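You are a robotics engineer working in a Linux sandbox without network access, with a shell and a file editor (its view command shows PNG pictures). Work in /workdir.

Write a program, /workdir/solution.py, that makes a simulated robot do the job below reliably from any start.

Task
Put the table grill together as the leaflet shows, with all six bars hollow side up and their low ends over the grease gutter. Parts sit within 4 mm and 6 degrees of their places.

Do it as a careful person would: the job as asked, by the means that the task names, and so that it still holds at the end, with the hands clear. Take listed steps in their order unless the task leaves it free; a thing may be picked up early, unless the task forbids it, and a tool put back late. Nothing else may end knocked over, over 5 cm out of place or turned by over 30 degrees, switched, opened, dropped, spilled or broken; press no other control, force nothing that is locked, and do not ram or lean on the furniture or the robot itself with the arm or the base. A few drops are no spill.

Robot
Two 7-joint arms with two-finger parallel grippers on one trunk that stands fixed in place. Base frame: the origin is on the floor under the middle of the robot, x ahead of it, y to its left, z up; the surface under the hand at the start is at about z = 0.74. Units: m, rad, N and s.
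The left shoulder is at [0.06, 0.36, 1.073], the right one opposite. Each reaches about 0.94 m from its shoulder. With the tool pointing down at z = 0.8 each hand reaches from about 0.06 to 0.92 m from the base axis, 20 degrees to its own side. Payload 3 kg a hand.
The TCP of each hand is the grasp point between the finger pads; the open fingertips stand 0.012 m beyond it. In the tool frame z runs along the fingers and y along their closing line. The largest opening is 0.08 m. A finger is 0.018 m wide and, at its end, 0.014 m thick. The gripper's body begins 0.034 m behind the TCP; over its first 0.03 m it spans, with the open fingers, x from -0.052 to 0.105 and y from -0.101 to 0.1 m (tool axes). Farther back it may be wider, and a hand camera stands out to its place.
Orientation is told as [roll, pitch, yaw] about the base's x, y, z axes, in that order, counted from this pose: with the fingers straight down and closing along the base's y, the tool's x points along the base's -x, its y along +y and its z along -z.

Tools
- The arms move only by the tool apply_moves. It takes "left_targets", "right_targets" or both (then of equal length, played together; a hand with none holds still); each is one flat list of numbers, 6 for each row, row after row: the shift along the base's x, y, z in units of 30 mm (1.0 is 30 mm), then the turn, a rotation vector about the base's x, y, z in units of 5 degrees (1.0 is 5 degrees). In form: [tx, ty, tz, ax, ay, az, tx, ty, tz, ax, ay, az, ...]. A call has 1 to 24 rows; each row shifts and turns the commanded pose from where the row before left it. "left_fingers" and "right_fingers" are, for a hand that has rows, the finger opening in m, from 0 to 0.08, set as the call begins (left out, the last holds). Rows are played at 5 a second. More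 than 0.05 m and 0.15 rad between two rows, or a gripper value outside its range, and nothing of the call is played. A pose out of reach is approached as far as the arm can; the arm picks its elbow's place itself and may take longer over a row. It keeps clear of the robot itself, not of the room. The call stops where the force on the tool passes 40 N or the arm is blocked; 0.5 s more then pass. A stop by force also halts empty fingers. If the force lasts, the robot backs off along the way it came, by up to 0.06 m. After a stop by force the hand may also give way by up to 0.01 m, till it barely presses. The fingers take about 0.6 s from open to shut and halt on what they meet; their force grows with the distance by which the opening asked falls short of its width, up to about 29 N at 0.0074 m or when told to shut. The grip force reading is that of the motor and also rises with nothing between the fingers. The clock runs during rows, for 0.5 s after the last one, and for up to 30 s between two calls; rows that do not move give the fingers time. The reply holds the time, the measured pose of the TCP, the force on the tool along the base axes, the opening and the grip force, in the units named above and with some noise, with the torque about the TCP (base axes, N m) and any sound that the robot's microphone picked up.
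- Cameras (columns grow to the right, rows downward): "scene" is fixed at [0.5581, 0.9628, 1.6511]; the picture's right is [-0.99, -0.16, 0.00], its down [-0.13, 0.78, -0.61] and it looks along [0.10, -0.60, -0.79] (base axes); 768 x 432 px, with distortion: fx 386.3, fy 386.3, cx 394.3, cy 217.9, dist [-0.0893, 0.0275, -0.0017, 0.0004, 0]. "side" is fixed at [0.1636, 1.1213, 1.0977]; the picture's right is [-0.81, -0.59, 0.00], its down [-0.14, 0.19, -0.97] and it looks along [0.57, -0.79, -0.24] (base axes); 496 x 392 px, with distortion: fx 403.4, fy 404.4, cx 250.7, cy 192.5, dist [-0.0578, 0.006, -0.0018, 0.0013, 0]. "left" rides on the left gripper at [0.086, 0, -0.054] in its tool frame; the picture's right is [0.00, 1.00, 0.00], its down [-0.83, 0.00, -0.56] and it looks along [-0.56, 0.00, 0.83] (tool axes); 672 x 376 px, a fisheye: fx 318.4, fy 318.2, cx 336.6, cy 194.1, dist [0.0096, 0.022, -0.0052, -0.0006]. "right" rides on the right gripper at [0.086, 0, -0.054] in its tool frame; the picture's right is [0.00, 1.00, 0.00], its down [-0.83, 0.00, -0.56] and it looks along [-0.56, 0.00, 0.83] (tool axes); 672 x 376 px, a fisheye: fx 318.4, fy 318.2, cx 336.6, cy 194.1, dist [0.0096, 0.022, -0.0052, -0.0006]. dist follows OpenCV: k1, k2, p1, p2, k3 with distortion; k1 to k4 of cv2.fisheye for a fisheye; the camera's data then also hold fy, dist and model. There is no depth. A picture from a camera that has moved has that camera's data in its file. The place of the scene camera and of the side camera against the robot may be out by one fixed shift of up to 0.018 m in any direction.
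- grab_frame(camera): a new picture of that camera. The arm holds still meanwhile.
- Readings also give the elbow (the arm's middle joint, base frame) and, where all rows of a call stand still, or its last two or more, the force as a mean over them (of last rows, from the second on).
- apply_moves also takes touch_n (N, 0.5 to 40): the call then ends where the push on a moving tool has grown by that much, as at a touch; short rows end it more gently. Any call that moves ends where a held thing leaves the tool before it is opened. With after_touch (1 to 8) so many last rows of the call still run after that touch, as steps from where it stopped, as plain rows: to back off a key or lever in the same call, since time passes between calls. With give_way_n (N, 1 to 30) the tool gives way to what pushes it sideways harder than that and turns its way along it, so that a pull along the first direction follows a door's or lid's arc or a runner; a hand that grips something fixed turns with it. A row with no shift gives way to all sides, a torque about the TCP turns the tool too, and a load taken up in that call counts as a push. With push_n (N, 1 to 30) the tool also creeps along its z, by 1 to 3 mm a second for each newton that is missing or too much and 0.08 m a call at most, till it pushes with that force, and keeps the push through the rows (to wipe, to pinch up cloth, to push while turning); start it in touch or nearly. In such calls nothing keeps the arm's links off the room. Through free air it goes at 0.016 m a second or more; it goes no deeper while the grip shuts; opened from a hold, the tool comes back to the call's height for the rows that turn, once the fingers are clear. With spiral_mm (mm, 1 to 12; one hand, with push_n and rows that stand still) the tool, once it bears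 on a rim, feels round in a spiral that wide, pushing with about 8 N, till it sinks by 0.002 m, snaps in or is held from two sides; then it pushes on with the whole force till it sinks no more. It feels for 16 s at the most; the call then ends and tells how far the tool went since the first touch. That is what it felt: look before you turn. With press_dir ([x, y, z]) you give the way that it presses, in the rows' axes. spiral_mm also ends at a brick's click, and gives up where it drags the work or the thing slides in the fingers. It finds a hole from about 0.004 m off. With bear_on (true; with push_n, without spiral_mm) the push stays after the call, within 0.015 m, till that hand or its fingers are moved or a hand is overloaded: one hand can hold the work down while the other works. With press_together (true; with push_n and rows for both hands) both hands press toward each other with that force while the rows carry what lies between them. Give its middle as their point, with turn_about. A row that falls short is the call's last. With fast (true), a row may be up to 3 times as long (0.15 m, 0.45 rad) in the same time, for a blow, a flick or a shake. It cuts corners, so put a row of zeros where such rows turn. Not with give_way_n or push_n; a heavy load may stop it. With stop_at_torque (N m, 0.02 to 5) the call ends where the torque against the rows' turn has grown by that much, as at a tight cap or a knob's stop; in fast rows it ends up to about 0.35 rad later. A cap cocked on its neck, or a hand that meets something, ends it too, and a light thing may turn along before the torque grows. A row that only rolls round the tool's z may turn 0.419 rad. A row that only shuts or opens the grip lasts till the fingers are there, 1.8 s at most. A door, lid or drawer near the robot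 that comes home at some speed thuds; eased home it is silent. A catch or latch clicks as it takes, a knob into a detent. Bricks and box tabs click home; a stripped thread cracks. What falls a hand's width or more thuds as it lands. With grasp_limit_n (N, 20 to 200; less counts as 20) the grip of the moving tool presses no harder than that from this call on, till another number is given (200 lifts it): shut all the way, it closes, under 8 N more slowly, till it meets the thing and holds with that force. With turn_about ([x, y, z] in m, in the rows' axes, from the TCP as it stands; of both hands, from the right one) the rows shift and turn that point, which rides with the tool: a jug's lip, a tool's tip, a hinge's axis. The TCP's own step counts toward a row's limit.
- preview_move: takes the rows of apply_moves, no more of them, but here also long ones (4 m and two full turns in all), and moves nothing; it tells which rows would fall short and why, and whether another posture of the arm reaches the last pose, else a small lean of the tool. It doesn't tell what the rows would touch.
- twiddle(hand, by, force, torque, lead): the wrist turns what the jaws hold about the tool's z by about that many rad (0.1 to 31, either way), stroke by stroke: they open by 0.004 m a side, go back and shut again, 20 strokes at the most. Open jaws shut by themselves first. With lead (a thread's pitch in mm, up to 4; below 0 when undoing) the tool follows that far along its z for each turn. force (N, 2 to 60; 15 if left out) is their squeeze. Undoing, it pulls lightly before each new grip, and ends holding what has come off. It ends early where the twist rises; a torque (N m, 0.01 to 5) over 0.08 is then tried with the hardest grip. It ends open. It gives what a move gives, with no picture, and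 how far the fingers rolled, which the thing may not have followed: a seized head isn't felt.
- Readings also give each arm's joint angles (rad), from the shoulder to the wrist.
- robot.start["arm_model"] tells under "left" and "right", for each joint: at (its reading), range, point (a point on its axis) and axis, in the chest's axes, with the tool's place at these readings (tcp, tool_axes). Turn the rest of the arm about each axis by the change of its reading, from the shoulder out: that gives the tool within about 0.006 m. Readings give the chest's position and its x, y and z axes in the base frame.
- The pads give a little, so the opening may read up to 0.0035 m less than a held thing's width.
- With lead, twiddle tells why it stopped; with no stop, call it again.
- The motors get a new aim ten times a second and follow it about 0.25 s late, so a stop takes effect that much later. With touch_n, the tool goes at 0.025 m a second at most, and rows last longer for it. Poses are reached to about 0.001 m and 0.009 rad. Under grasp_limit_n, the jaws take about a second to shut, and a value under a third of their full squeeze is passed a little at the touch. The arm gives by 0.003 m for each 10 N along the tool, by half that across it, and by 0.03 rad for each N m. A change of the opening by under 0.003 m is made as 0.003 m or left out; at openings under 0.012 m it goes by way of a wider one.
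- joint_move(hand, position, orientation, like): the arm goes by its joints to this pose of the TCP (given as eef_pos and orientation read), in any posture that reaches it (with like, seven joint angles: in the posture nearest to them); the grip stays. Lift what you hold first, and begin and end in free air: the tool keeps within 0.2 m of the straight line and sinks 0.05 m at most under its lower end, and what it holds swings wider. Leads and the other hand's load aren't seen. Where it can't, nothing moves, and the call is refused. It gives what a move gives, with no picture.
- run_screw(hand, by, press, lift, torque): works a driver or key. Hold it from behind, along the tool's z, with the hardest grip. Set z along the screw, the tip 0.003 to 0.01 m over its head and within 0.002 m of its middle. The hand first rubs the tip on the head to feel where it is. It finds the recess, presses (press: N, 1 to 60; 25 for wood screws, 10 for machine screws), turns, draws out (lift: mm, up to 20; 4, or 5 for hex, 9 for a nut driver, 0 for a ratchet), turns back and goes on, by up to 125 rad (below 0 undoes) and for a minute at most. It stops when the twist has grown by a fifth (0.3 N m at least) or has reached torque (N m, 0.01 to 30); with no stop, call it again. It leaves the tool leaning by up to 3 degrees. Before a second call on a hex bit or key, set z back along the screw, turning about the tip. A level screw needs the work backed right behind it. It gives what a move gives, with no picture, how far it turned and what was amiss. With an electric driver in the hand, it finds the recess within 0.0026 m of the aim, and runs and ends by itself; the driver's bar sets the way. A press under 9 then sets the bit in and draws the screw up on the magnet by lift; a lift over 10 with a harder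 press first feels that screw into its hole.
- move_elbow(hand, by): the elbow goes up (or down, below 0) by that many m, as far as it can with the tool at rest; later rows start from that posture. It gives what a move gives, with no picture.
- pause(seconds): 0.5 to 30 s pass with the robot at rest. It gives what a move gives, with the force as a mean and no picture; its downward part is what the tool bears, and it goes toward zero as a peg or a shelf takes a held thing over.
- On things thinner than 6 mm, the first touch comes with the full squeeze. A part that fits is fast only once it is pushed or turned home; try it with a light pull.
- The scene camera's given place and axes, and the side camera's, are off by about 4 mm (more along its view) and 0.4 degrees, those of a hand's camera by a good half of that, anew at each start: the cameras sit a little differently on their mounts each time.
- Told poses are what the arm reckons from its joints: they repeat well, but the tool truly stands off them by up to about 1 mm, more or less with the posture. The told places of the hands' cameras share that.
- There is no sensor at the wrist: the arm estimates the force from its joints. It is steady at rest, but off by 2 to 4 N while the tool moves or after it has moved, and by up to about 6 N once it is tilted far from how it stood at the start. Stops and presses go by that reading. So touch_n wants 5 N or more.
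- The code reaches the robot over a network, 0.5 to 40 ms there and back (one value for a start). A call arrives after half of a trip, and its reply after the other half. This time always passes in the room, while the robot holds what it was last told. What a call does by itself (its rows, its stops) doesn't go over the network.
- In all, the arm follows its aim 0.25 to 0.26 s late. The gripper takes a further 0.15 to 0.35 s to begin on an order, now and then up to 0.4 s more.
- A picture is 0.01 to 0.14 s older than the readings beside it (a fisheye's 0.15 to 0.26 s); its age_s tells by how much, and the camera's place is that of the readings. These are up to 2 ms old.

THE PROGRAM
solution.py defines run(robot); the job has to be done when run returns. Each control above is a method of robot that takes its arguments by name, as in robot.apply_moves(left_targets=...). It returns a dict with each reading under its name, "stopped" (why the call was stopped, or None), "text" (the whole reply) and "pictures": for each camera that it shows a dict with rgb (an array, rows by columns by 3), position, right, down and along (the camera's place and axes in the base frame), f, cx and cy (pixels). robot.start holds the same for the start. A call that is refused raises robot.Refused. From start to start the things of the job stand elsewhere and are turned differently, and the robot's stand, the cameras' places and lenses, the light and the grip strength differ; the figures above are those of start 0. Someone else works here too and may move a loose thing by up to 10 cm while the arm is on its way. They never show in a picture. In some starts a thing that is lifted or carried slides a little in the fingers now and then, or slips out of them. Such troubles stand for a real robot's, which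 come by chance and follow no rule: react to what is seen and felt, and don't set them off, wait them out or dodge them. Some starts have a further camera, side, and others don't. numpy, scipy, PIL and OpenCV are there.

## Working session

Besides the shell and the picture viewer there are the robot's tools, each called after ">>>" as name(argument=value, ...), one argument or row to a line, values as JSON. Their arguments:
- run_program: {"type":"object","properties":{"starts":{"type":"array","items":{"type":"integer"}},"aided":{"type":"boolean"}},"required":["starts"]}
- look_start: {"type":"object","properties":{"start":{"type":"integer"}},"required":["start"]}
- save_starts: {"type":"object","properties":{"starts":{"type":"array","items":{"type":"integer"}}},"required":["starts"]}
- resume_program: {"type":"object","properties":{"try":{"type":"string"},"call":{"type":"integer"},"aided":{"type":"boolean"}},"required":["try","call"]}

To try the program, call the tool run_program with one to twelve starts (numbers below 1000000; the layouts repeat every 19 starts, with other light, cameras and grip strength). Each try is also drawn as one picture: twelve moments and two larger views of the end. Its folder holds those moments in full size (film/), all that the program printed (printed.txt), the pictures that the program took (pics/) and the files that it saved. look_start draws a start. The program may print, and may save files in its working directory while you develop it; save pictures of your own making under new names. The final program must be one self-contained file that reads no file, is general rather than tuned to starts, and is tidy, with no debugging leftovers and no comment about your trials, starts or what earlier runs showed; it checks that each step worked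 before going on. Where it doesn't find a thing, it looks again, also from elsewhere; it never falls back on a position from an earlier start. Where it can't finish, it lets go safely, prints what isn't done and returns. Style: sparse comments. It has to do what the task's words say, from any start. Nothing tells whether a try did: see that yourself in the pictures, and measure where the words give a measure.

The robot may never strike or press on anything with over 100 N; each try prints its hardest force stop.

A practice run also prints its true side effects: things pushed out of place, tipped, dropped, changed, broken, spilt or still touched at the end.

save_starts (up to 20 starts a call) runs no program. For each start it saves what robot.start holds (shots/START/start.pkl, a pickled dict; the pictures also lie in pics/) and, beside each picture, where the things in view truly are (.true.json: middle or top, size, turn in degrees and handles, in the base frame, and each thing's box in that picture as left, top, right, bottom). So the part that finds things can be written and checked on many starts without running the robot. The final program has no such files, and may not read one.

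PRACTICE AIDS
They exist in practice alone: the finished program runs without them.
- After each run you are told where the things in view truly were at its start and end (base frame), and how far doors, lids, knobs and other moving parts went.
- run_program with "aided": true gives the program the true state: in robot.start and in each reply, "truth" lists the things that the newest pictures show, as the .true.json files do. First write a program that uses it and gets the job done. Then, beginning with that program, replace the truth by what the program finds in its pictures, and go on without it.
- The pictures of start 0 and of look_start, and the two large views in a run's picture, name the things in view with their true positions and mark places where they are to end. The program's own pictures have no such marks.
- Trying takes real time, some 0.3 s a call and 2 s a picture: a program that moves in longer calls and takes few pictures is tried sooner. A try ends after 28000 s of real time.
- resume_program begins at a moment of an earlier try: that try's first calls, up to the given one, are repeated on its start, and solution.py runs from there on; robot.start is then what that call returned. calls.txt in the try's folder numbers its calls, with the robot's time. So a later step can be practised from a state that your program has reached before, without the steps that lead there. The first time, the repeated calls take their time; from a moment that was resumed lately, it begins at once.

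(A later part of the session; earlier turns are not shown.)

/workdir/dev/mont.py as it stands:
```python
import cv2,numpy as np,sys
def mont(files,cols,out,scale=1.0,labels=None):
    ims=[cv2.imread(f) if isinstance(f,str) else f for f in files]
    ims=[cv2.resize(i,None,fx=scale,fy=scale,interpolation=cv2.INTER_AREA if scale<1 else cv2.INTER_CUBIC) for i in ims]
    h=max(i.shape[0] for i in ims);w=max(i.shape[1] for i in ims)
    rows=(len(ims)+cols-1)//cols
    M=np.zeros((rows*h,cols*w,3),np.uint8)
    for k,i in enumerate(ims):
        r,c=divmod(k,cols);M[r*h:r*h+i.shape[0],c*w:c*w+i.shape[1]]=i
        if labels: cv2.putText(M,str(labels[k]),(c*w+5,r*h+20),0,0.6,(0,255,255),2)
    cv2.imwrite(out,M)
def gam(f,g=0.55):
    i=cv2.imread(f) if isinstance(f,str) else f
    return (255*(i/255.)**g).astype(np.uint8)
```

```bash
cd /workdir; cat dev/overview.txt | head -60; ls dev runs; cat dev/lib.py dev/t8.py dev/show.py
```

```text
start 0 L [0.5494, 0.3408, 1.0117] R [0.5156, -0.151, 1.0586] scene [0.5581 0.9628 1.6511] (432, 768, 3) True (376, 672, 3) 318.4
     table brazier [0.767, 0.216, 0.789] [0.308, 0.202, 0.098] -84.0 0 [0.74, 0.838] 
     coal pan [0.732, 0.678, 0.754] [0.204, 0.11, 0.028] 143.0 0 [0.74, 0.768] 
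     grease gutter [0.57, 0.243, 0.75] [0.22, 0.028, 0.02] -99.0 0 [0.74, 0.76] 
     notched rail [0.802, 0.503, 0.771] [0.256, 0.006, 0.042] 9.0 0 [0.75, 0.792] 
     notched rail [0.81, 0.454, 0.771] [0.256, 0.006, 0.042] 9.0 0 [0.75, 0.792] 
     grill bar [0.696, -0.001, 0.769] [0.024, 0.19, 0.016] -88.0 0 [0.761, 0.776] 
     notched block [0.699, -0.101, 0.754] [0.24, 0.14, 0.028] -88.0 0 [0.74, 0.768] 
     slotted block [0.806, 0.478, 0.752] [0.1, 0.19, 0.024] -81.0 0 [0.74, 0.764] 
     bars [(-88.0, 0, 0.769), (-88.0, 0, 0.769), (-88.0, 0, 0.769), (-88.0, 0, 0.769), (-88.0, 0, 0.769), (-88.0, 0, 0.769)]
start 1 L [0.505, 0.235, 1.1098] R [0.5103, -0.1476, 1.0391] scene [ 0.4947 -0.6098  1.9531] (432, 768, 3) True (376, 672, 3) 318.4
     table brazier [0.752, 0.23, 0.789] [0.308, 0.202, 0.098] -174.0 0 [0.74, 0.838] 
     coal pan [0.796, 0.633, 0.754] [0.204, 0.11, 0.028] -105.0 0 [0.74, 0.768] 
     grease gutter [0.732, 0.046, 0.75] [0.22, 0.028, 0.02] -179.0 0 [0.74, 0.76] 
     notched rail [0.737, 0.452, 0.771] [0.256, 0.006, 0.042] 1.0 0 [0.75, 0.792] 
     notched rail [0.738, 0.402, 0.771] [0.256, 0.006, 0.042] 1.0 0 [0.75, 0.792] 
     grill bar [0.83, -0.066, 0.769] [0.024, 0.19, 0.016] -88.0 0 [0.761, 0.776] 
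     notched block [0.833, -0.166, 0.754] [0.24, 0.14, 0.028] -88.0 0 [0.74, 0.768] 
     bars [(-88.0, 0, 0.769), (-88.0, 0, 0.769), (-88.0, 0, 0.769), (-88.0, 0, 0.769), (-88.0, 0, 0.769), (-88.0, 0, 0.769)]
start 2 L [0.5333, 0.1988, 1.0697] R [0.6136, -0.2818, 1.0572] scene [-0.105   1.1445  1.5874] (432, 768, 3) True (376, 672, 3) 318.4
     table brazier [0.748, 0.165, 0.789] [0.308, 0.202, 0.098] -93.0 0 [0.74, 0.838] 
     coal pan [0.729, 0.659, 0.754] [0.204, 0.11, 0.028] 50.0 0 [0.74, 0.768] 
     grease gutter [0.603, -0.017, 0.75] [0.22, 0.028, 0.02] 88.0 0 [0.74, 0.76] 
     notched rail [0.811, 0.451, 0.771] [0.256, 0.006, 0.042] 11.0 0 [0.75, 0.792] 
     notched rail [0.82, 0.402, 0.771] [0.256, 0.006, 0.042] 11.0 0 [0.75, 0.792] 
     grill bar [0.765, -0.034, 0.769] [0.024, 0.19, 0.016] -88.0 0 [0.761, 0.776] 
     notched block [0.768, -0.134, 0.754] [0.24, 0.14, 0.028] -88.0 0 [0.74, 0.768] 
     bars [(-88.0, 0, 0.769), (-88.0, 0, 0.769), (-88.0, 0, 0.769), (-88.0, 0, 0.769), (-88.0, 0, 0.769), (-88.0, 0, 0.769)]
start 3 L [0.616, 0.2566, 1.0116] R [0.4924, -0.2013, 1.0095] scene [ 0.6007 -0.468   1.6694] (432, 768, 3) True (376, 672, 3) 318.4
     table brazier [0.75, 0.168, 0.789] [0.308, 0.202, 0.098] -92.0 0 [0.74, 0.838] 
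     coal pan [0.723, 0.635, 0.754] [0.204, 0.11, 0.028] 68.0 0 [0.74, 0.768] 
     grease gutter [0.592, 0.066, 0.75] [0.22, 0.028, 0.02] -100.0 0 [0.74, 0.76] 
     notched rail [0.805, 0.444, 0.771] [0.256, 0.006, 0.042] -2.0 0 [0.75, 0.792] 
     notched rail [0.803, 0.394, 0.771] [0.256, 0.006, 0.042] -2.0 0 [0.75, 0.792] 
     grill bar [0.84, -0.076, 0.769] [0.024, 0.19, 0.016] -120.0 0 [0.761, 0.776] 
     slotted block [0.804, 0.419, 0.752] [0.1, 0.19, 0.024] -92.0 0 [0.74, 0.764] 
     notched block [0.79, -0.163, 0.754] [0.24, 0.14, 0.028] -120.0 0 [0.74, 0.768] 
     bars [(-120.0, 0, 0.769), (-120.0, 0, 0.769), (-120.0, 0, 0.769), (-120.0, 0, 0.769), (-120.0, 0, 0.769), (-120.0, 0, 0.769)]
start 4 L [0.5162, 0.3175, 1.1099] R [0.6256, -0.1452, 1.0751] scene [0.2211 0.9242 1.5003] (432, 768, 3) True (376, 672, 3) 318.4
     table brazier [0.778, 0.216, 0.789] [0.308, 0.202, 0.098] -87.0 0 [0.74, 0.838] 
     coal pan [0.781, 0.685, 0.754] [0.204, 0.11, 0.028] 149.0 0 [0.74, 0.768] 
     grease gutter [0.634, 0.341, 0.75] [0.22, 0.028, 0.02] -92.0 0 [0.74, 0.76] 
     notched rail [0.779, 0.533, 0.771] [0.256, 0.006, 0.042] -1.0 0 [0.75, 0.792] 
     notched rail [0.778, 0.483, 0.771] [0.256, 0.006, 0.042] -1.0 0 [0.75, 0.792] 
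     grill bar [0.685, -0.012, 0.769] [0.024, 0.19, 0.016] -68.0 0 [0.761, 0.776] 
     notched block [0.723, -0.104, 0.754] [0.24, 0.14, 0.028] -68.0 0 [0.74, 0.768] 
     bars [(-68.0, 0, 0.769), (-68.0, 0, 0.769), (-68.0, 0, 0.769), (-68.0, 0, 0.769), (-68.0, 0, 0.769), (-68.0, 0, 0.769)]
start 5 L [0.5372, 0.1847, 1.0625] R [0.4674, -0.2407, 1.1066] scene [1.1516 0.8421 1.9511] (432, 768, 3) True (376, 672, 3) 318.4
     table brazier [0.843, 0.012, 0.789] [0.308, 0.202, 0.098] -92.0 0 [0.74, 0.838] 
     coal pan [0.84, 0.482, 0.754] [0.204, 0.11, 0.028] 8.0 0 [0.74, 0.768] 
     grease gutter [0.638, 0.007, 0.75] [0.22, 0.028, 0.02] 84.0 0 [0.74, 0.76] 
     notched rail [0.794, 0.298, 0.771] [0.256, 0.006, 0.042] 8.0 0 [0.75, 0.792] 
     notched rail [0.8, 0.249, 0.771] [0.256, 0.006, 0.042] 8.0 0 [0.75, 0.792] 
     grill bar [0.786, -0.204, 0.769] [0.024, 0.19, 0.016] -89.0 0 [0.761, 0.776] 
     slotted block [0.797, 0.273, 0.752] [0.1, 0.19, 0.024] -82.0 0 [0.74, 0.764] 
     bars [(-89.0, 0, 0.769), (-89.0, 0, 0.769), (-89.0, 0, 0.769), (-89.0, 0, 0.769), (-89.0, 0, 0.769), (-89.0, 0, 0.769)]
start 6 L [0.5506, 0.2223, 1.0398] R [0.6005, -0.2504, 1.0588] scene [1.028  0.7619 1.66  ] (432, 768, 3) True (376, 672, 3) 318.4
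     table brazier [0.789, 0.171, 0.789] [0.308, 0.202, 0.098] -89.0 0 [0.74, 0.838] 
     coal pan [0.681, 0.626, 0.754] [0.204, 0.11, 0.028] -92.0 0 [0.74, 0.768] 
     grease gutter [0.622, 0.167, 0.75] [0.22, 0.028, 0.02] -78.0 0 [0.74, 0.76] 
dev:
build.sh
cam.py
fitdims.py
lib.py
m1.png
m2.png
mont.py
o1.txt
o2.txt
overview.py
overview.txt
rect.py
show.py
t1.py
t2.py
t3.py
t4.py
t5.py
t6.py
t7.py
t8.py
t9.py
xlib.py

runs:
002_start0
003_start10
003_start4
005_start13
006_start13
007_start11
008_start0
009_start0
010_start0
import sys,json,glob,re,pickle,os,time
src=''.join(open(f).read() for f in sorted(glob.glob('/workdir/src/[a-z]_*.py')))
exec(compile(src,'all_src','exec'),globals())
from mont import mont,gam
NOM=None
def loadview(f,mount,opening=0.08,tool=None):
    f=f[:-4] if f.endswith('.png') else f
    p=json.load(open(f+'.json'));p['rgb']=cv2.imread(f+'.png')[...,::-1].copy()
    v=View(p,np.eye(4),opening,mount)
    if tool is None:
        M=np.eye(4);M[:3,:3]=np.array([[0,1,0],[-0.8269,0,-0.5624],[-0.5624,0,0.8269]]).T;M[:3,3]=[0.0855,0,-0.054]
        tool=v.told@inv(M)
    v.tool=tool;v.name=os.path.basename(f)
    return v
def overlay(v,items,scale=2,g=0.6,r=2.5,blockers=()):
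    im=gam(np.clip(v.image[...,::-1],0,255).astype(np.uint8),g);im=cv2.resize(im,None,fx=scale,fy=scale,interpolation=cv2.INTER_CUBIC)
    for sh,T in items:
        e=Edges(v,sh,T,3,blockers);d,q=e.nearest(r)
        for p,dd,qq,o in zip(e.pixels,d,q,e.outline):
            c=(0,255,0) if qq>0.2 and abs(dd)<0.7 else (0,255,255) if qq>0.2 else (0,0,255)
            cv2.circle(im,tuple(int(round(a*16)) for a in (p+0.5)*scale-0.5),16,c,-1,cv2.LINE_AA,4)
    return im
def tpose(c,yaw,z=0.74): return shift(c[0],c[1],z)@turn(z=yaw*DEG)
def toolpose(pos,ori):
    T=shift(*pos);T[:3,:3]=Rotation.from_euler('xyz',ori).as_matrix()@DOWNWARD[:3,:3];return T
def startviews(s):
    st=pickle.load(open(f'/workdir/shots/{s}/start.pkl','rb'));V=[]
    for h in ('left','right'):
        V.append(View(st['pictures'][h],toolpose(st[h+'_eef_pos'],st[h+'_orientation']),st[h+'_gripper_width'],np.zeros(6)))
    return V
def truth(s):
    out=[]
    for f in glob.glob(f'/workdir/shots/{s}/pics/*.true.json'):
        for t in json.load(open(f))['things']:
            if not any(o['name']==t['name'] and o['centre']==t['centre'] for o in out): out.append(t)
    return out
def layout(s):
    T=truth(s);g=lambda n:[t for t in T if t['name']==n];L={}
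    t=g('table brazier')[0];L['brazier']=tpose(t['centre'],t['yaw'])@shift(y=0.018)
    t=g('coal pan')[0];L['pan']=tpose(t['centre'],t['yaw'])
    t=g('grease gutter')[0];L['gutter']=tpose(t['centre'],t['yaw'])
    r=g('notched rail');L['rails']=tpose(np.mean([t['centre'] for t in r],0),r[0]['yaw'])
    r=g('grill bar');L['bars']=tpose(np.mean([t['centre'] for t in r],0),r[0]['yaw']+90)
    return L
def perr(A,B,sym=True):
    d=to_vector(inv(B)@A);y=wrap(yaw_of(A)-yaw_of(B))
    if sym: y=wrap(2*y)/2
    return np.r_[(A[:3,3]-B[:3,3])/MM,y/DEG]
class FakeRobot:
    def __init__(s,n): s.start=pickle.load(open(f'/workdir/shots/{n}/start.pkl','rb'))
EDGE={4:.57,5:.57,9:.57,10:.57,7:.62}
def truescene(s):
    L=layout(s);return Scene((EDGE.get(s,.52),0),L['brazier'],L['bars'],L['rails'],L['pan'],L['gutter'])
def runviews(d):
    d=glob.glob('/workdir/runs/'+d+'*')[0];log=json.load(open(d+'/log.json'))
    F=[f for f in sorted(glob.glob(d+'/pics/*.png')) if re.search(r'_(left|right)\.png',f) and not os.path.basename(f).startswith('000')]
    last={l['arm']:np.array(l['mount']) for l in log}
    class L(dict):
        def __missing__(s,i):
            l=log[i];v=loadview(F[i],last[l['arm']],l['opening'],np.array(l['tool']));s[i]=v;return v
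    V=L();V.files=F;V.log=log;V.dir=d
    V.fits=json.load(open(d+'/fits.json')) if os.path.exists(d+'/fits.json') else []
    return V
SH=dict(brazier=BRAZIER,pan=PAN,gutter=GUTTER,rail=RAIL,bar=BAR)
from lib import *
np.set_printoptions(suppress=True,precision=3,linewidth=200)
for s in map(int,sys.argv[1:]):
    R=FakeRobot(s);arms=[Arm(R,'left'),Arm(R,'right')];S=truescene(s);t0=time.time();P=Planner(S,arms);st=P.stations()
    c,g,cl=st[0];here=[x[0] for x in st if x[1] is S.brazier.pose][0]
    out=f'{s} n {len(st)} here {here:.1f} best {c:.1f} move {(g-S.brazier.pose)[:2,3]} -> {g[:2,3]}'
    if g is not S.brazier.pose:
        d=P.drag(g);out+=f' drag {d[0]:.1f} {d[1].name} {(d[2][:3,3]/MM).round()} lean {np.degrees(np.arccos(-d[2][2,2])):.0f}'
    if cl:
        r=P.set_aside(g)
        if r is None: out+=' NO SPOT'
        else: out+=f' aside {r[0].name} {r[2][:2,3]} {yaw_of(r[2])/DEG:.0f}';S.parts[3].put(r[2])
    S.brazier.put(g);out+=f' t {time.time()-t0:.1f}\n    '
    while S.todo():
        n=Planner(S,arms).next_step()
        if n is None: out+=' STUCK';break
        part,place,arm,grip,seat=n
        G=grip if grip[1,1]>0 else HALF_TURNS[1]@grip
        tip=G@shift(z=0.01)
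        out+=f' {part.name[0]}{place}{arm.name[0].upper()}({tip[0,3]/MM:.0f},{np.degrees(np.arctan2(-G[0,2],-G[2,2])):.0f})'
        part.carrier,part.seat,part.place=S.brazier,seat,place
    print(out,flush=True)
for k in KINDS:
    for j in range(len(k.places)):
        t,c=placings(k,j);print(k.name,j,np.isfinite(c).sum(),c.size,c.min())
from lib import *
V=runviews(sys.argv[1]);ims=[];lab=[]
for a in sys.argv[2:]:
    i=int(a.rstrip('o'))
    items=[(SH[f['shape']],np.array(f['pose'])) for f in V.fits if f['views'][-1]==i and f['shape'] in SH] if a.endswith('o') else []
    ims.append(overlay(V[i],items,1.4,0.6));lab.append(a)
mont(ims,2,'m1.png',1,lab)
```

View /workdir/start0/pics/000_scene.png

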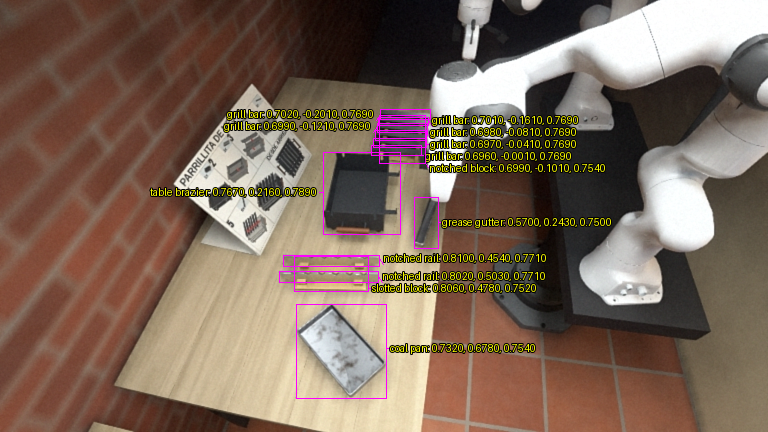

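```bash
cd /workdir; nproc; free -g; ls runs/*010*; head -90 runs/*010*/trace.txt
```

```text
2
               total        used        free      shared  buff/cache   available
Mem:               3           0           3           0           0           3
Swap:              0           0           0
calls.txt
film
film.png
fits.json
log.json
pics
printed.txt
solution.py
trace.txt
survey  t 0 cpu 1
       play left ok None miss [ 0.8  0.4 -0.3] [-0.  -0.1  0.1] F [ 0.2 -0.4 -1.7] w 80.0
       play left ok None miss [ 0.8 -0.6 -0. ] [-0.  -0.2  0.1] F [-0.7 -0.1  0.1] w 80.0
       play right ok None miss [0.6 0.3 0.5] [ 0.2  0.  -0.2] F [-1.  -1.   0.3] w 80.0
       play right ok None miss [-0.1 -0.2  0.2] [ 0.  -0.1 -0.2] F [-0.3 -1.5 -0.7] w 80.0
     fit brazier v [0, 1, 2, 3, 4, 5] d [ 1.1  0.3 -0.2] [-0.   0.  -0.3] sup 0.88 n 2260 err [0.1 0.1 0.1 0.  0.  0. ]
     fit brazier v [0, 1, 2, 3, 4, 5] d [-0.5  2.1 -0. ] [-0.  -0.  -0.1] sup 0.43 n 2122 err [0.1 0.2 0.2 0.  0.  0.1]
     fit brazier v [0, 1, 2, 3, 4, 5] d [3.  2.1 0.1] [ 0.   0.  -1.2] sup 0.27 n 1886 err [0.2 0.2 0.3 0.  0.  0.1]
     fit brazier v [0, 1, 2, 3, 4, 5] d [-0.6  2.9  0.3] [-0.  0. -1.] sup 0.32 n 1893 err [0.2 0.2 0.2 0.  0.  0.1]
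     fit brazier v [0, 1, 2, 3, 4, 5] d [ 1.   3.5 -0.1] [-0.  -0.  -0.1] sup 0.46 n 2068 err [0.1 0.2 0.2 0.  0.  0.1]
     fit set v [0, 1, 2, 3, 4, 5] d [-1.7 -1.4  1. ] [ 0.  -0.  -1.2] sup 0.91 n 3079 err [0.2 0.1 0.1 0.  0.  0. ]
     fit set v [0, 1, 2, 3, 4, 5] d [-3.3  0.7  0.9] [ 0.  -0.  -1.2] sup 0.80 n 2969 err [0.2 0.1 0.1 0.  0.  0.1]
     fit set v [0, 1, 2, 3, 4, 5] d [-2.9 -0.4  0.9] [-0.  -0.  -1.2] sup 0.79 n 3129 err [0.2 0.1 0.1 0.  0.  0.1]
     fit set v [0, 1, 2, 3, 4, 5] d [ -1.3 -17.4   0.9] [ 0.  -0.  -1.2] sup 0.80 n 2969 err [0.2 0.1 0.1 0.  0.  0.1]
     fit set v [0, 1, 2, 3, 4, 5] d [-1.9 17.6  0.9] [-0.  -0.  -1.2] sup 0.79 n 3129 err [0.2 0.1 0.1 0.  0.  0.1]
     fit set v [0, 1, 2, 3, 4, 5] d [-1.2  0.9 -0.2] [ 0.  -0.  -0.2] sup 0.91 n 1550 err [0.2 0.1 0.2 0.  0.  0.1]
     fit set v [0, 1, 2, 3, 4, 5] d [-1.2 -2.2 -0.9] [ 0.   0.  -0.5] sup 0.58 n 1591 err [0.2 0.1 0.2 0.  0.  0.1]
     fit set v [0, 1, 2, 3, 4, 5] d [-1.1 -1.5  0.1] [ 0.  -0.  -0.2] sup 0.57 n 1633 err [0.2 0.1 0.2 0.  0.  0.1]
     fit set v [0, 1, 2, 3, 4, 5] d [-2.   0.8  0.5] [ 0.  -0.   0.2] sup 0.57 n 1508 err [0.3 0.1 0.2 0.  0.  0.1]
     fit set v [0, 1, 2, 3, 4, 5] d [-1.5 -1.  -0.6] [ 0.   0.  -0.2] sup 0.46 n 1693 err [0.3 0.1 0.2 0.  0.  0.1]
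     fit pan v [0, 1, 2, 3, 4, 5] d [-2.7 -1.7 -1. ] [ 0.   0.  -1.5] sup 0.89 n 829 err [0.2 0.2 0.2 0.  0.  0.1]
     fit pan v [0, 1, 2, 3, 4, 5] d [ 0.  -2.6  0.2] [-0.  -0.   0.1] sup 0.33 n 577 err [0.2 0.4 0.4 0.  0.  0.2]
     fit pan v [0, 1, 2, 3, 4, 5] d [2.4 1.1 0.3] [ 0. -0. -1.] sup 0.48 n 787 err [0.4 0.3 0.3 0.  0.  0.2]
     fit pan v [0, 1, 2, 3, 4, 5] d [ 0.9 -3.6  0.1] [-0. -0.  0.] sup 0.33 n 417 err [0.3 0.6 0.4 0.  0.  0.3]
     fit pan v [0, 1, 2, 3, 4, 5] d [-1.1  0.9  0.1] [0.  0.  0.4] sup 0.34 n 507 err [0.6 0.2 0.4 0.  0.  0.2]
     fit gutter v [0, 1, 2, 3, 4, 5] d [ 0.3  1.3 -0.7] [ 0.  -0.   0.7] sup 0.86 n 671 err [0.2 0.1 0.3 0.  0.  0.1]
     fit gutter v [0, 1, 2, 3, 4, 5] d [-1.7 -0.  -0.1] [ 0.   0.  -0.1] sup 0.53 n 223 err [0.8 0.6 0.5 0.  0.  0.3]
     fit gutter v [0, 1, 2, 3, 4, 5] d [-1.6 -0.1 -0.3] [ 0.   0.  -0.2] sup 0.50 n 302 err [1.2 0.6 0.5 0.  0.  0.3]
     fit gutter v [0, 1, 2, 3, 4, 5] d [-4.  -0.2 -0.4] [ 0.   0.  -0.2] sup 0.48 n 373 err [0.8 0.6 0.5 0.  0.  0.3]
     fit gutter v [0, 1, 2, 3, 4, 5] d [-3.9 -3.2 -0.4] [ 0.   0.  -0.1] sup 0.49 n 397 err [0.8 0.6 0.5 0.  0.  0.3]
arrange  t 32 cpu 18
pick left coal pan [22.3 54.  22.8] [179.3  -0.   15.7] t 35 cpu 21
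       play right ok None miss [0.1 0.1 1. ] [ 0.1  0.1 -0.1] F [-0.4 -0.8  0.6] w 80.0
       play left ok None miss [-0.4  0.2 -1. ] [-0.   0.1 -0.3] F [ 0.7 -0.5 -1.5] w 12.0
     fit pan v [6] d [ 0.4 -0.8 -0.5] [-0.   0.   0.2] sup 0.89 n 192 err [0.1 0.1 0.3 0.1 0.1 0.1]
       play left ok 7.0 miss [ 0.3 -0.3 -1. ] [ 0.1 -0.1  0.3] F [ 0.8  0.  -1.3] w 12.0
     fit pan v [6, 7] d [-0.  -0.  -0.1] [-0.  0. -0.] sup 0.54 n 308 err [0.1 0.1 0.3 0.1 0.1 0.1]
       play left ok None miss [ 0.  -0.1 -0.3] [ 0.1 -0.  -0.3] F [ 0.1 -0.1 -0.2] w 0.0
place left coal pan [ 0.  0. 24.] [  0.   0. 180.] t 54 cpu 21
     fit pan v [8] d [ 4.2 -0.1  1.1] [-0.3  0.6 -0.1] sup 0.42 n 76 err [0.2 0.3 1.6 0.9 0.8 0.2]
     fit brazier v [8] d [-2.3  1.8 -0.3] [-0.  0. -0.] sup 0.94 n 146 err [0.2 0.2 0.4 0.1 0.1 0.1]
     fit pan v [9] d [ 2.   0.2 -1.8] [ 0.6 -2.4  0.1] sup 0.63 n 73 err [0.2 0.4 1.6 0.9 0.5 0.2]
     fit brazier v [8, 9] d [-0.  -0.2 -0.3] [-0.   0.   0.1] sup 0.92 n 355 err [0.1 0.1 0.1 0.1 0.1 0. ]
       play left ok None miss [-0.   1.1 -1. ] [-0.  -0.3  0. ] F [4.2 0.5 1.4] w 11.4
inspect left coal pan 0 t 64 cpu 21
     fit brazier v [10] d [-0.1 -0.9 -0.2] [ 0.   0.  -0.1] sup 0.97 n 201 err [0.2 0.1 0.2 0.1 0.1 0.1]
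     fit pan v [10] d [1.  0.2 0.1] [ 0.5  0.  -0.5] sup 0.29 n 152 err [0.3 0.8 1.1 1.7 0.8 0.4]
  => error [-1.  -0.2  0.1] [-0.5 -0.  -0.5]
pick left rail [-0.  0. 30.] [  0. 180.   0.] t 66 cpu 22
       play left ok None miss [0.3 0.7 0.9] [-0.2  0.2  0.2] F [ 1.   1.  -1.6] w 18.0
     fit set v [11] d [ 0.7  0.3 -1.1] [ 0.  -0.  -0.1] sup 0.91 n 348 err [0.2 0.1 0.3 0.1 0.1 0.1]
     fit set v [11, 12] d [-0.   0.2 -0. ] [ 0. -0. -0.] sup 0.90 n 540 err [0.1 0.1 0.1 0.1 0.1 0. ]
     fit rail v [11, 12] d [-0.  -0.1  0.3] [-0.1 -0.1  0. ] sup 0.99 n 308 err [0.3 0.4 0.3 0.5 0.2 0. ]
       play left ok None miss [ 0.2 -0.2  1. ] [0.2 0.1 0.1] F [ 0.4  0.4 -1.9] w 18.0
       play left ok None miss [-0.   0.3  0.5] [-0.   0.1 -0.1] F [-0.5  0.   2.1] w 6.0
place left rail [  0. -60.  62.] [0. 0. 0.] t 79 cpu 22
       play left ok None miss [-0.5 -0.1  1.5] [-0.2  0.1  0.1] F [-0.5  1.1 -4.5] w 6.0
     fit rail v [13] d [-1.1  0.1  0.9] [-0.6 -0.5 -0.2] sup 0.99 n 60 err [0.3 0.1 0.4 0.7 0.5 0.1]
     fit brazier v [13] d [ 1.3 -0.2 -0.9] [ 0.   0.1 -0.6] sup 0.99 n 207 err [0.2 0.1 0.2 0.1 0.1 0.1]
     fit rail v [14] d [ 0.1  0.1 -0.1] [-0.  -0.1 -0.1] sup 0.98 n 62 err [0.2 0.2 0.4 0.7 0.6 0.1]
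     fit brazier v [13, 14] d [-0.5  0.3  0.7] [ 0.1 -0.   0.5] sup 0.90 n 372 err [0.1 0.1 0.1 0.1 0.1 0.1]
       play left ok None miss [-0.1  0.1  0.7] [-0.   0.3 -0. ] F [ 0.9  0.2 -1. ] w 18.0
inspect left rail 1 t 98 cpu 23
     fit brazier v [15] d [-0.7 -0.4  0.4] [-0.   0.   0.1] sup 0.97 n 256 err [0.1 0.1 0.2 0.1 0.1 0.1]
     fit rail v [15] d [-0.8  0.4  0.5] [-0.3  0.  -0.1] sup 0.98 n 186 err [0.4 0.7 0.8 1.  0.5 0.1]
  => error [-0.8  0.4  0.5] [-0.3  0.  -0.1]
pick left rail [-13.7   0.   29.8] [  0. 170.   0.] t 100 cpu 23
       play left ok None miss [-0.2 -0.7 -0.8] [ 0.3  0.1 -0.1] F [ 1.1  1.5 -0.8] w 18.0
     fit set v [16] d [-0.1 -0.2  0.3] [ 0. -0. -0.] sup 0.92 n 267 err [0.2 0.1 0.3 0.1 0.1 0.1]
     fit set v [16, 17] d [ 0.1 -0.  -0.6] [-0.  -0.1  0. ] sup 0.92 n 459 err [0.1 0.1 0.1 0.1 0.1 0. ]
     fit rail v [16, 17] d [ 0.8  0.  -0.1] [-0.1 -0.1  0. ] sup 0.99 n 313 err [0.4 0.3 0.3 0.5 0.2 0. ]
       play left ok None miss [-0.2  0.   0.1] [ 0.1 -0.2 -0.2] F [ 0.6  2.4 -1.4] w 6.0
place left rail [ 0. 60. 70.] [0. 0. 0.] t 113 cpu 23
     fit rail v [18] d [-2.2 -0.   0.9] [-0.9 -0.1 -0.3] sup 0.93 n 58 err [0.3 0.1 0.3 0.5 0.3 0.1]
     fit brazier v [18] d [-0.3  0.2 -0.5] [ 0.   0.  -0.7] sup 0.84 n 143 err [0.3 0.2 0.2 0.1 0.1 0.1]
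       play left ok None miss [ 0.6 -0.3  0.9] [-0.   0.1 -0.2] F [ 1.5  0.  -4.7] w 6.0
     fit rail v [19] d [-0.5  0.3 -0.1] [0.9 0.2 0. ] sup 0.99 n 58 err [0.2 0.1 0.2 0.5 0.3 0.1]
     fit brazier v [18, 19] d [-0.3 -0.2  0.1] [ 0.  -0.1  0.2] sup 0.76 n 241 err [0.3 0.1 0.2 0.1 0.1 0.1]
       play left ok None miss [0.1 0.1 1.1] [ 0.1 -0.2  0.4] F [0.4 1.  1.4] w 18.0
inspect left rail 0 t 132 cpu 23
     fit brazier v [20] d [ 0.4  0.4 -0.3] [-0.   0.   0.4] sup 0.87 n 208 err [0.2 0.2 0.3 0.1 0.1 0.1]
     fit rail v [20] d [-1.1  0.   0.2] [ 0.2  0.1 -0.3] sup 0.99 n 180 err [0.6 0.7 0.9 1.1 0.5 0.1]
  => error [-1.1  0.   0.2] [ 0.2  0.1 -0.3]
pick left gutter [ 0. 13. 19.] [180.  -0.   0.] t 134 cpu 24
       play left ok None miss [ 0.1 -1.4  0.1] [-0.   0.3  0.1] F [ 0.7 -0.5 -2.8] w 10.0
     fit gutter v [21] d [ 2.9  0.1 -0.4] [ 0.  -0.  -0.5] sup 0.98 n 116 err [0.3 0.1 0.5 0.1 0.1 0.1]
     fit gutter v [21, 22] d [ 0.1 -0.1  0.4] [-0.  -0.  -0.1] sup 0.92 n 173 err [0.3 0.1 0.3 0.1 0.1 0.1]
       play left ok None miss [-0.1 -0.2 -0.2] [-0.   0.1  0.2] F [ 0.8  0.1 -0.5] w 2.8
place left gutter [  0.  -99.5  58. ] [  0.   0. 180.] t 144 cpu 24
     fit gutter v [23] d [ 0.1 -0.   0.8] [-0.3 -0.4 -0. ] sup 0.86 n 36 err [3.  0.2 0.9 1.8 0.4 0.2]
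```

```bash
cd /workdir; sed -n 90,200p runs/*010*/trace.txt | cut -c1-150; sed -n 1,5p runs/*010*/calls.txt; tail -3 runs/*010*/calls.txt | cut -c1-200
```

```text
     fit gutter v [23] d [ 0.1 -0.   0.8] [-0.3 -0.4 -0. ] sup 0.86 n 36 err [3.  0.2 0.9 1.8 0.4 0.2]
     fit brazier v [23] d [1.3 0.3 0.6] [-0. -0.  0.] sup 0.97 n 59 err [0.6 0.2 0.5 0.1 0.1 0.2]
     fit gutter v [24] d [-0.   0.1  0.2] [-0.1  0.  -0. ] sup 0.87 n 37 err [3.  0.2 0.9 1.8 0.4 0.1]
     fit brazier v [23, 24] d [-0.   0.   0.1] [-0.  -0.  -0.1] sup 0.65 n 118 err [0.7 0.2 0.5 0.1 0.1 0.1]
       play left ok 7.0 miss [-0.4  0.2 -1.2] [-0.   0.1 -0.1] F [0.5 0.1 2.5] w 2.8
       play left ok None miss [-0.3  0.1  0.2] [-0.   0.1 -0.1] F [ 0.5 -0.6 -0.2] w 9.4
inspect left gutter 0 t 159 cpu 24
     fit brazier v [25] d [-0.3 -0.1  0.2] [-0.   0.   0.2] sup 0.75 n 178 err [0.3 0.2 0.3 0.1 0.1 0.1]
     fit gutter v [25] d [-0.6 -0.2 -0.4] [ 0.1  0.3 -0.1] sup 0.96 n 101 err [0.6 0.6 0.8 1.8 0.7 0.1]
  => error [ 0.6  0.2 -0.4] [-0.1 -0.3 -0.1]
pick left bar [-36.   0.  18.] [  0. 180.   0.] t 161 cpu 24
       play left ok None miss [ 1.1 -0.6 -0. ] [0.2 0.  0.1] F [-0.8 -0.6  0.1] w 27.4
     fit set v [26] d [ 0.8 -0.5 -0.3] [-0.1  0.  -0.3] sup 0.89 n 596 err [0.2 0.1 0.2 0.1 0.1 0.1]
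       play left ok 7.0 miss [ 0.2 -1.1  0.2] [-0.1 -0.1  0.1] F [-0.2 -0.8 -0.3] w 27.4
     fit set v [26, 27] d [ 0.1 -0.   0.7] [-0.   0.1  0. ] sup 0.79 n 980 err [0.1 0.1 0.1 0.1 0.1 0.1]
     fit bar v [26, 27] d [-0.4  0.2 -1.4] [-0.  -0.1  0. ] sup 0.86 n 210 err [0.1 0.2 0.3 0.9 0.2 0.1]
       play left ok None miss [0.2 0.1 0.1] [-0.1 -0.1  0.1] F [ 1.1 -0.2  0.4] w 23.2
place left bar [-18.  -12.   98.4] [ 3. -3. 90.] t 178 cpu 25
     fit bar v [28] d [ 1.5 -0.2  0.7] [-0.1 -0.5  0.1] sup 0.76 n 51 err [0.2 0.2 0.6 1.3 0.7 0.2]
     fit brazier v [28] d [ 2.  -0.  -0.7] [ 0.  -0.  -0.1] sup 0.84 n 242 err [0.1 0.2 0.2 0.1 0.1 0.1]
     fit bar v [29] d [-1.  -0.1  0. ] [ 0.  -0.1  0. ] sup 0.82 n 51 err [0.2 0.2 0.6 1.4 0.7 0.2]
     fit brazier v [28, 29] d [-0.1  0.   0.4] [-0. -0.  0.] sup 0.82 n 481 err [0.1 0.1 0.1 0.1 0.1 0.1]
       play left ok 7.0 miss [-0.5 -0.6 -2. ] [ 0.1  0.1 -0.3] F [0.8 1.9 3.8] w 23.2
       play left ok None miss [-0.3 -0.4 -1.4] [ 0.1  0.1 -0.2] F [0.6 1.2 0.6] w 27.2
       play left ok None miss [0.1 0.1 1. ] [ 0.   0.1 -0.2] F [ 0.4  0.7 -0.3] w 27.2
inspect left bar 2 t 192 cpu 25
     fit brazier v [30] d [ 0.3 -0.5  0.3] [-0. -0.  0.] sup 0.87 n 289 err [0.1 0.1 0.2 0.1 0.1 0.1]
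     fit bar v [30] d [-0.1  0.9 -0. ] [-0.2 -0.4  0.1] sup 0.90 n 116 err [0.4 0.4 0.7 1.8 0.8 0.1]
  => error [-0.1  0.9 -0. ] [-0.2 -0.4  0.1]
pick left bar [-24.   0.  18.] [  0. 180.   0.] t 193 cpu 26
       play left ok None miss [0.5 0.  0.8] [ 0.   0.1 -0.2] F [ 0.3 -0.5  0.5] w 27.2
     fit set v [31] d [ 0.1  0.3 -0.7] [-0.1  0.   0. ] sup 0.90 n 516 err [0.2 0.1 0.3 0.1 0.1 0.1]
     fit set v [31, 32] d [-0.1 -0.1  0.4] [-0.   0.1  0.1] sup 0.79 n 881 err [0.1 0.1 0.1 0.1 0.1 0. ]
     fit bar v [31, 32] d [ 0.1  0.  -1.1] [-0.2  0.  -0. ] sup 0.80 n 216 err [0.1 0.2 0.3 0.9 0.2 0.1]
       play left ok None miss [0.3 0.3 1.1] [-0.1 -0.1 -0.2] F [0.6 0.2 0.4] w 27.2
       play left ok None miss [-0.  -0.  -0.1] [-0.1 -0.1 -0.1] F [ 0.5 -0.3  0.8] w 23.2
place left bar [ 18.  -12.   98.4] [ 3. -3. 90.] t 205 cpu 26
     fit bar v [33] d [ 0.2 -0.3 -0.1] [-0.1 -0.2 -0.1] sup 0.68 n 58 err [0.1 0.2 0.7 1.5 0.8 0.2]
     fit brazier v [33] d [-0.3  0.3 -0.7] [-0. -0. -0.] sup 0.83 n 227 err [0.1 0.2 0.2 0.1 0.1 0.1]
     fit bar v [34] d [-0.3  0.2  0.3] [ 0.4 -0.4 -0.2] sup 0.75 n 60 err [0.1 0.2 0.6 1.5 0.6 0.1]
     fit brazier v [33, 34] d [-0.2  0.2  0.2] [-0.   0.   0.1] sup 0.82 n 462 err [0.1 0.1 0.1 0.1 0.1 0. ]
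       play left ok None miss [-0.4 -0.2 -1.2] [ 0.  -0.1  0. ] F [ 0.7 -2.7  3. ] w 26.8
inspect left bar 3 t 220 cpu 27
     fit brazier v [35] d [ 0.3 -0.1 -0. ] [-0. -0.  0.] sup 0.85 n 289 err [0.1 0.2 0.2 0.1 0.1 0.1]
     fit bar v [35] d [-2.   0.5  1.6] [-0.2 -0.9  0.1] sup 0.81 n 116 err [0.3 0.4 0.9 1.8 0.7 0.1]
  => error [-2.   0.5  1.6] [-0.2 -0.9  0.1]
pick left bar [-24.   0.  18.] [  0. 180.   0.] t 222 cpu 27
       play left ok None miss [-0.2  0.2  0.1] [-0.1  0.2 -0.1] F [ 0.1  0.2 -0.5] w 27.2
     fit set v [36] d [ 0.1 -0.6 -0.8] [-0.   0.  -0.1] sup 0.88 n 414 err [0.2 0.1 0.3 0.1 0.1 0.1]
     fit set v [36, 37] d [0.  0.4 1.2] [-0.  0. -0.] sup 0.86 n 701 err [0.1 0.1 0.2 0.1 0.1 0.1]
     fit bar v [36, 37] d [-0.   0.2 -1.3] [-0.   0.1 -0. ] sup 0.85 n 216 err [0.1 0.2 0.3 0.9 0.2 0.1]
       play left ok None miss [-0.3  0.4 -0.1] [-0.1 -0.   0.2] F [-0.1  0.3 -0.8] w 23.4
place left bar [ 54.  -12.   98.4] [ 3. -3. 90.] t 235 cpu 27
     fit bar v [38] d [ 0.3 -0.2  0.1] [-0.5 -1.1  0.1] sup 0.72 n 60 err [0.1 0.2 0.7 1.5 0.7 0.2]
     fit brazier v [38] d [-0.3 -0.2 -0.6] [-0.  -0.  -0.1] sup 0.83 n 221 err [0.1 0.2 0.2 0.1 0.1 0.1]
     fit bar v [39] d [-0.1  0.4 -0.1] [ 0.7  0.2 -0.1] sup 0.70 n 61 err [0.1 0.2 0.6 1.5 0.6 0.1]
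     fit brazier v [38, 39] d [-0.3  0.4  0.6] [0.  0.  0.1] sup 0.81 n 410 err [0.1 0.1 0.1 0.1 0.1 0.1]
       play left ok None miss [-0.3 -0.1 -0.7] [0.1 0.  0.1] F [ 2.2 -0.8  0.8] w 27.0
inspect left bar 4 t 251 cpu 28
       play left ok None miss [ 0.5  0.6 -0.7] [-0.1 -0.3 -0. ] F [ 0.   1.  -1.5] w 27.4
     fit brazier v [40] d [ 0.2 -0.2 -0.2] [-0.  0. -0.] sup 0.85 n 245 err [0.1 0.2 0.2 0.1 0.1 0.1]
     fit bar v [40] d [-2.2  0.4  1.1] [-0.1 -0.7  0.2] sup 0.78 n 116 err [0.3 0.4 0.9 1.8 0.7 0.1]
  => error [-2.2  0.4  1.1] [-0.1 -0.7  0.2]
pick left bar [-36.   0.  18.] [  0. 180.   0.] t 252 cpu 28
       play left ok None miss [-0.5  0.1  0.2] [-0.1 -0.  -0.1] F [ 0.3 -0.3 -0.2] w 27.4
     fit set v [41] d [ 0.5  0.1 -1.2] [0. 0. 0.] sup 0.87 n 312 err [0.2 0.1 0.4 0.1 0.1 0.1]
       play left ok None miss [-1.   0.2  0.6] [-0.   0.1 -0.2] F [1.  1.  0.8] w 27.4
     fit set v [41, 42] d [-0.   0.   0.7] [-0.  0.  0.] sup 0.82 n 493 err [0.1 0.1 0.2 0.1 0.1 0.1]
     fit bar v [41, 42] d [-0.4  0.2 -1.1] [-0.  -0.2 -0. ] sup 0.85 n 210 err [0.2 0.2 0.3 0.9 0.2 0.1]
       play left ok None miss [-0.5  0.7  0.5] [-0.  -0.2 -0.2] F [ 0.5 -0.2  0.2] w 27.4
       play left ok None miss [-0.1 -0.1  0.1] [-0.  -0.2 -0.1] F [ 0.8  1.2 -0.3] w 23.2
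place left bar [-54.  -12.   98.4] [ 3. -3. 90.] t 265 cpu 28
     fit bar v [43] d [ 0.1 -0.4  1.1] [-0.7  0.8  0.1] sup 0.77 n 51 err [0.2 0.2 0.6 1.3 0.7 0.2]
     fit brazier v [43] d [ 0.6 -0.3  0.1] [ 0. -0.  0.] sup 0.88 n 228 err [0.1 0.2 0.2 0.1 0.1 0.1]
     fit bar v [44] d [ 0.2  0.1 -0.1] [ 0.5 -1.6 -0.2] sup 0.73 n 51 err [0.2 0.2 0.6 1.3 0.8 0.2]
     fit brazier v [43, 44] d [-0.3  0.1 -0. ] [-0.  0.  0.] sup 0.86 n 409 err [0.1 0.1 0.1 0.1 0.1 0.1]
       play left STOP 7.0 miss [-0.9 -0.5 -3.5] [ 0.5 -0.4 -0.2] F [ 0.1 -0.5  1.1] w 23.2
       play left ok None miss [-0.  -0.   0.8] [-0.1  0.1 -0.1] F [ 0.5  0.5 -1.7] w 27.2
inspect left bar 1 t 280 cpu 29
     fit brazier v [45] d [ 0.  -0.2  0.6] [-0. -0. -0.] sup 0.90 n 217 err [0.1 0.2 0.2 0.1 0.1 0.1]
     fit bar v [45] d [-0.4  0.4 -0.2] [-0.2 -0.4  0.2] sup 0.89 n 116 err [0.4 0.4 0.7 1.8 0.8 0.1]
  => error [-0.4  0.4 -0.2] [-0.2 -0.4  0.2]
pick left bar [-37.7   0.   17.8] [  0. 170.   0.] t 282 cpu 29
       play left ok None miss [-0.5 -0.2  0.2] [0.  0.1 0.1] F [ 1.6 -0.6 -0.5] w 27.2
     fit set v [46] d [ 0.  -0.6 -0.7] [0.  0.  0.1] sup 0.86 n 216 err [0.3 0.1 0.5 0.1 0.1 0.1]
     fit set v [46, 47] d [-0.2  0.   0.1] [0.  0.  0.1] sup 0.84 n 358 err [0.2 0.1 0.2 0.1 0.1 0.1]
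     fit bar v [46, 47] d [-0.1  0.6 -0.6] [-0.1 -0.1 -0.2] sup 0.88 n 234 err [0.2 0.2 0.2 0.8 0.1 0.1]
       play left ok None miss [-0.1  0.   0.1] [-0.  -0.1  0. ] F [-0.7  0.9 -0.3] w 23.6
place left bar [-90.  -12.   98.4] [ 3. -3. 90.] t 295 cpu 29
     fit bar v [48] d [-0.9  0.1  1.5] [ 0.6 -0.1  0.2] sup 0.87 n 48 err [0.2 0.2 0.6 0.9 0.7 0.2]
     fit brazier v [48] d [-0.1  0.2 -0.1] [ 0.  -0.  -0.1] sup 0.87 n 187 err [0.2 0.2 0.2 0.1 0.1 0.1]
     fit bar v [49] d [-0.1 -0.3  1.8] [-0.3  1.1 -0. ] sup 0.67 n 48 err [0.3 0.2 0.7 0.9 1.  0.2]
     fit brazier v [48, 49] d [ 0.2  0.3 -0.3] [-0.  -0.  -0.1] sup 0.79 n 332 err [0.1 0.2 0.2 0.1 0.1 0.1]
       play left ok 7.0 miss [-0.7 -0.5 -3. ] [ 0.4  0.2 -0.2] F [-1.5  0.2  3.8] w 23.6
       play left ok None miss [-0.4  0.2 -1.4] [ 0.1  0.1 -0. ] F [ 0.7  1.2 -0.8] w 26.4
       play left ok None miss [0.4 0.5 3.1] [-0.4  0.1  0.1] F [ 1.4  0.1 -0.5] w 26.6
inspect left bar 0 t 314 cpu 30
     fit brazier v [50] d [ 0.3 -0.7  1.2] [-0.  -0.   0.2] sup 0.89 n 211 err [0.2 0.2 0.3 0.1 0.1 0.1]
     fit bar v [50] d [1.3 0.2 0.2] [ 0.  -0.1  0.6] sup 0.86 n 116 err [0.4 0.4 0.7 1.8 0.8 0.1]
  => error [1.3 0.2 0.2] [ 0.  -0.1  0.6]
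pick right bar [-27.4   0.   17.4] [  0. 160.   0.] t 316 cpu 30
       play right ok None miss [ 0.5 -0.1  1.3] [ 0.  -0.2 -0.1] F [-2.4 -0.7 -1. ] w 27.6
     fit set v [51] d [-0.9 -0.1 -0.7] [0.  0.  0.2] sup 0.86 n 104 err [0.4 0.2 0.6 0.1 0.1 0.1]
     fit set v [51, 52] d [0.2 0.6 0.3] [-0.   0.  -0.2] sup 0.85 n 172 err [0.3 0.1 0.3 0.1 0.1 0.1]
     fit bar v [51, 52] d [-0.1  0.1  0.1] [0.2 0.1 0. ] sup 0.88 n 201 err [0.2 0.2 0.2 0.7 0.1 0.1]
       play right ok None miss [ 0.1 -0.1  0.4] [ 0.1 -0.  -0.1] F [-0.2 -3.6  0.3] w 23.6
place right bar [ 90.  -12.   98.4] [ 3. -3. 90.] t 330 cpu 30
       play right ok None miss [0.5 0.7 1. ] [0.1 0.  0.2] F [-0.3 -2.1 -0.3] w 23.6
     fit bar v [53] d [-1.6 -0.3  0.6] [0.  0.4 0.1] sup 0.78 n 57 err [0.1 0.1 0.2 0.5 0.2 0.2]
     fit brazier v [53] d [-1.4 -0.8 -0.1] [0.  0.  0.1] sup 0.73 n 50 err [0.3 0.6 0.7 0.1 0.1 0.3]
       play right ok 7.0 miss [0.7 0.8 0.5] [-0.1  0.1 -0.2] F [ 0.8 -0.2  0.1] w 23.6
1 0.1 s grab_frame
2 3.4 s apply_moves
3 5.9 s apply_moves
4 6.0 s grab_frame
5 8.7 s apply_moves
214 417.2 s apply_moves
215 417.2 s grab_frame
216 422.4 s apply_moves
```

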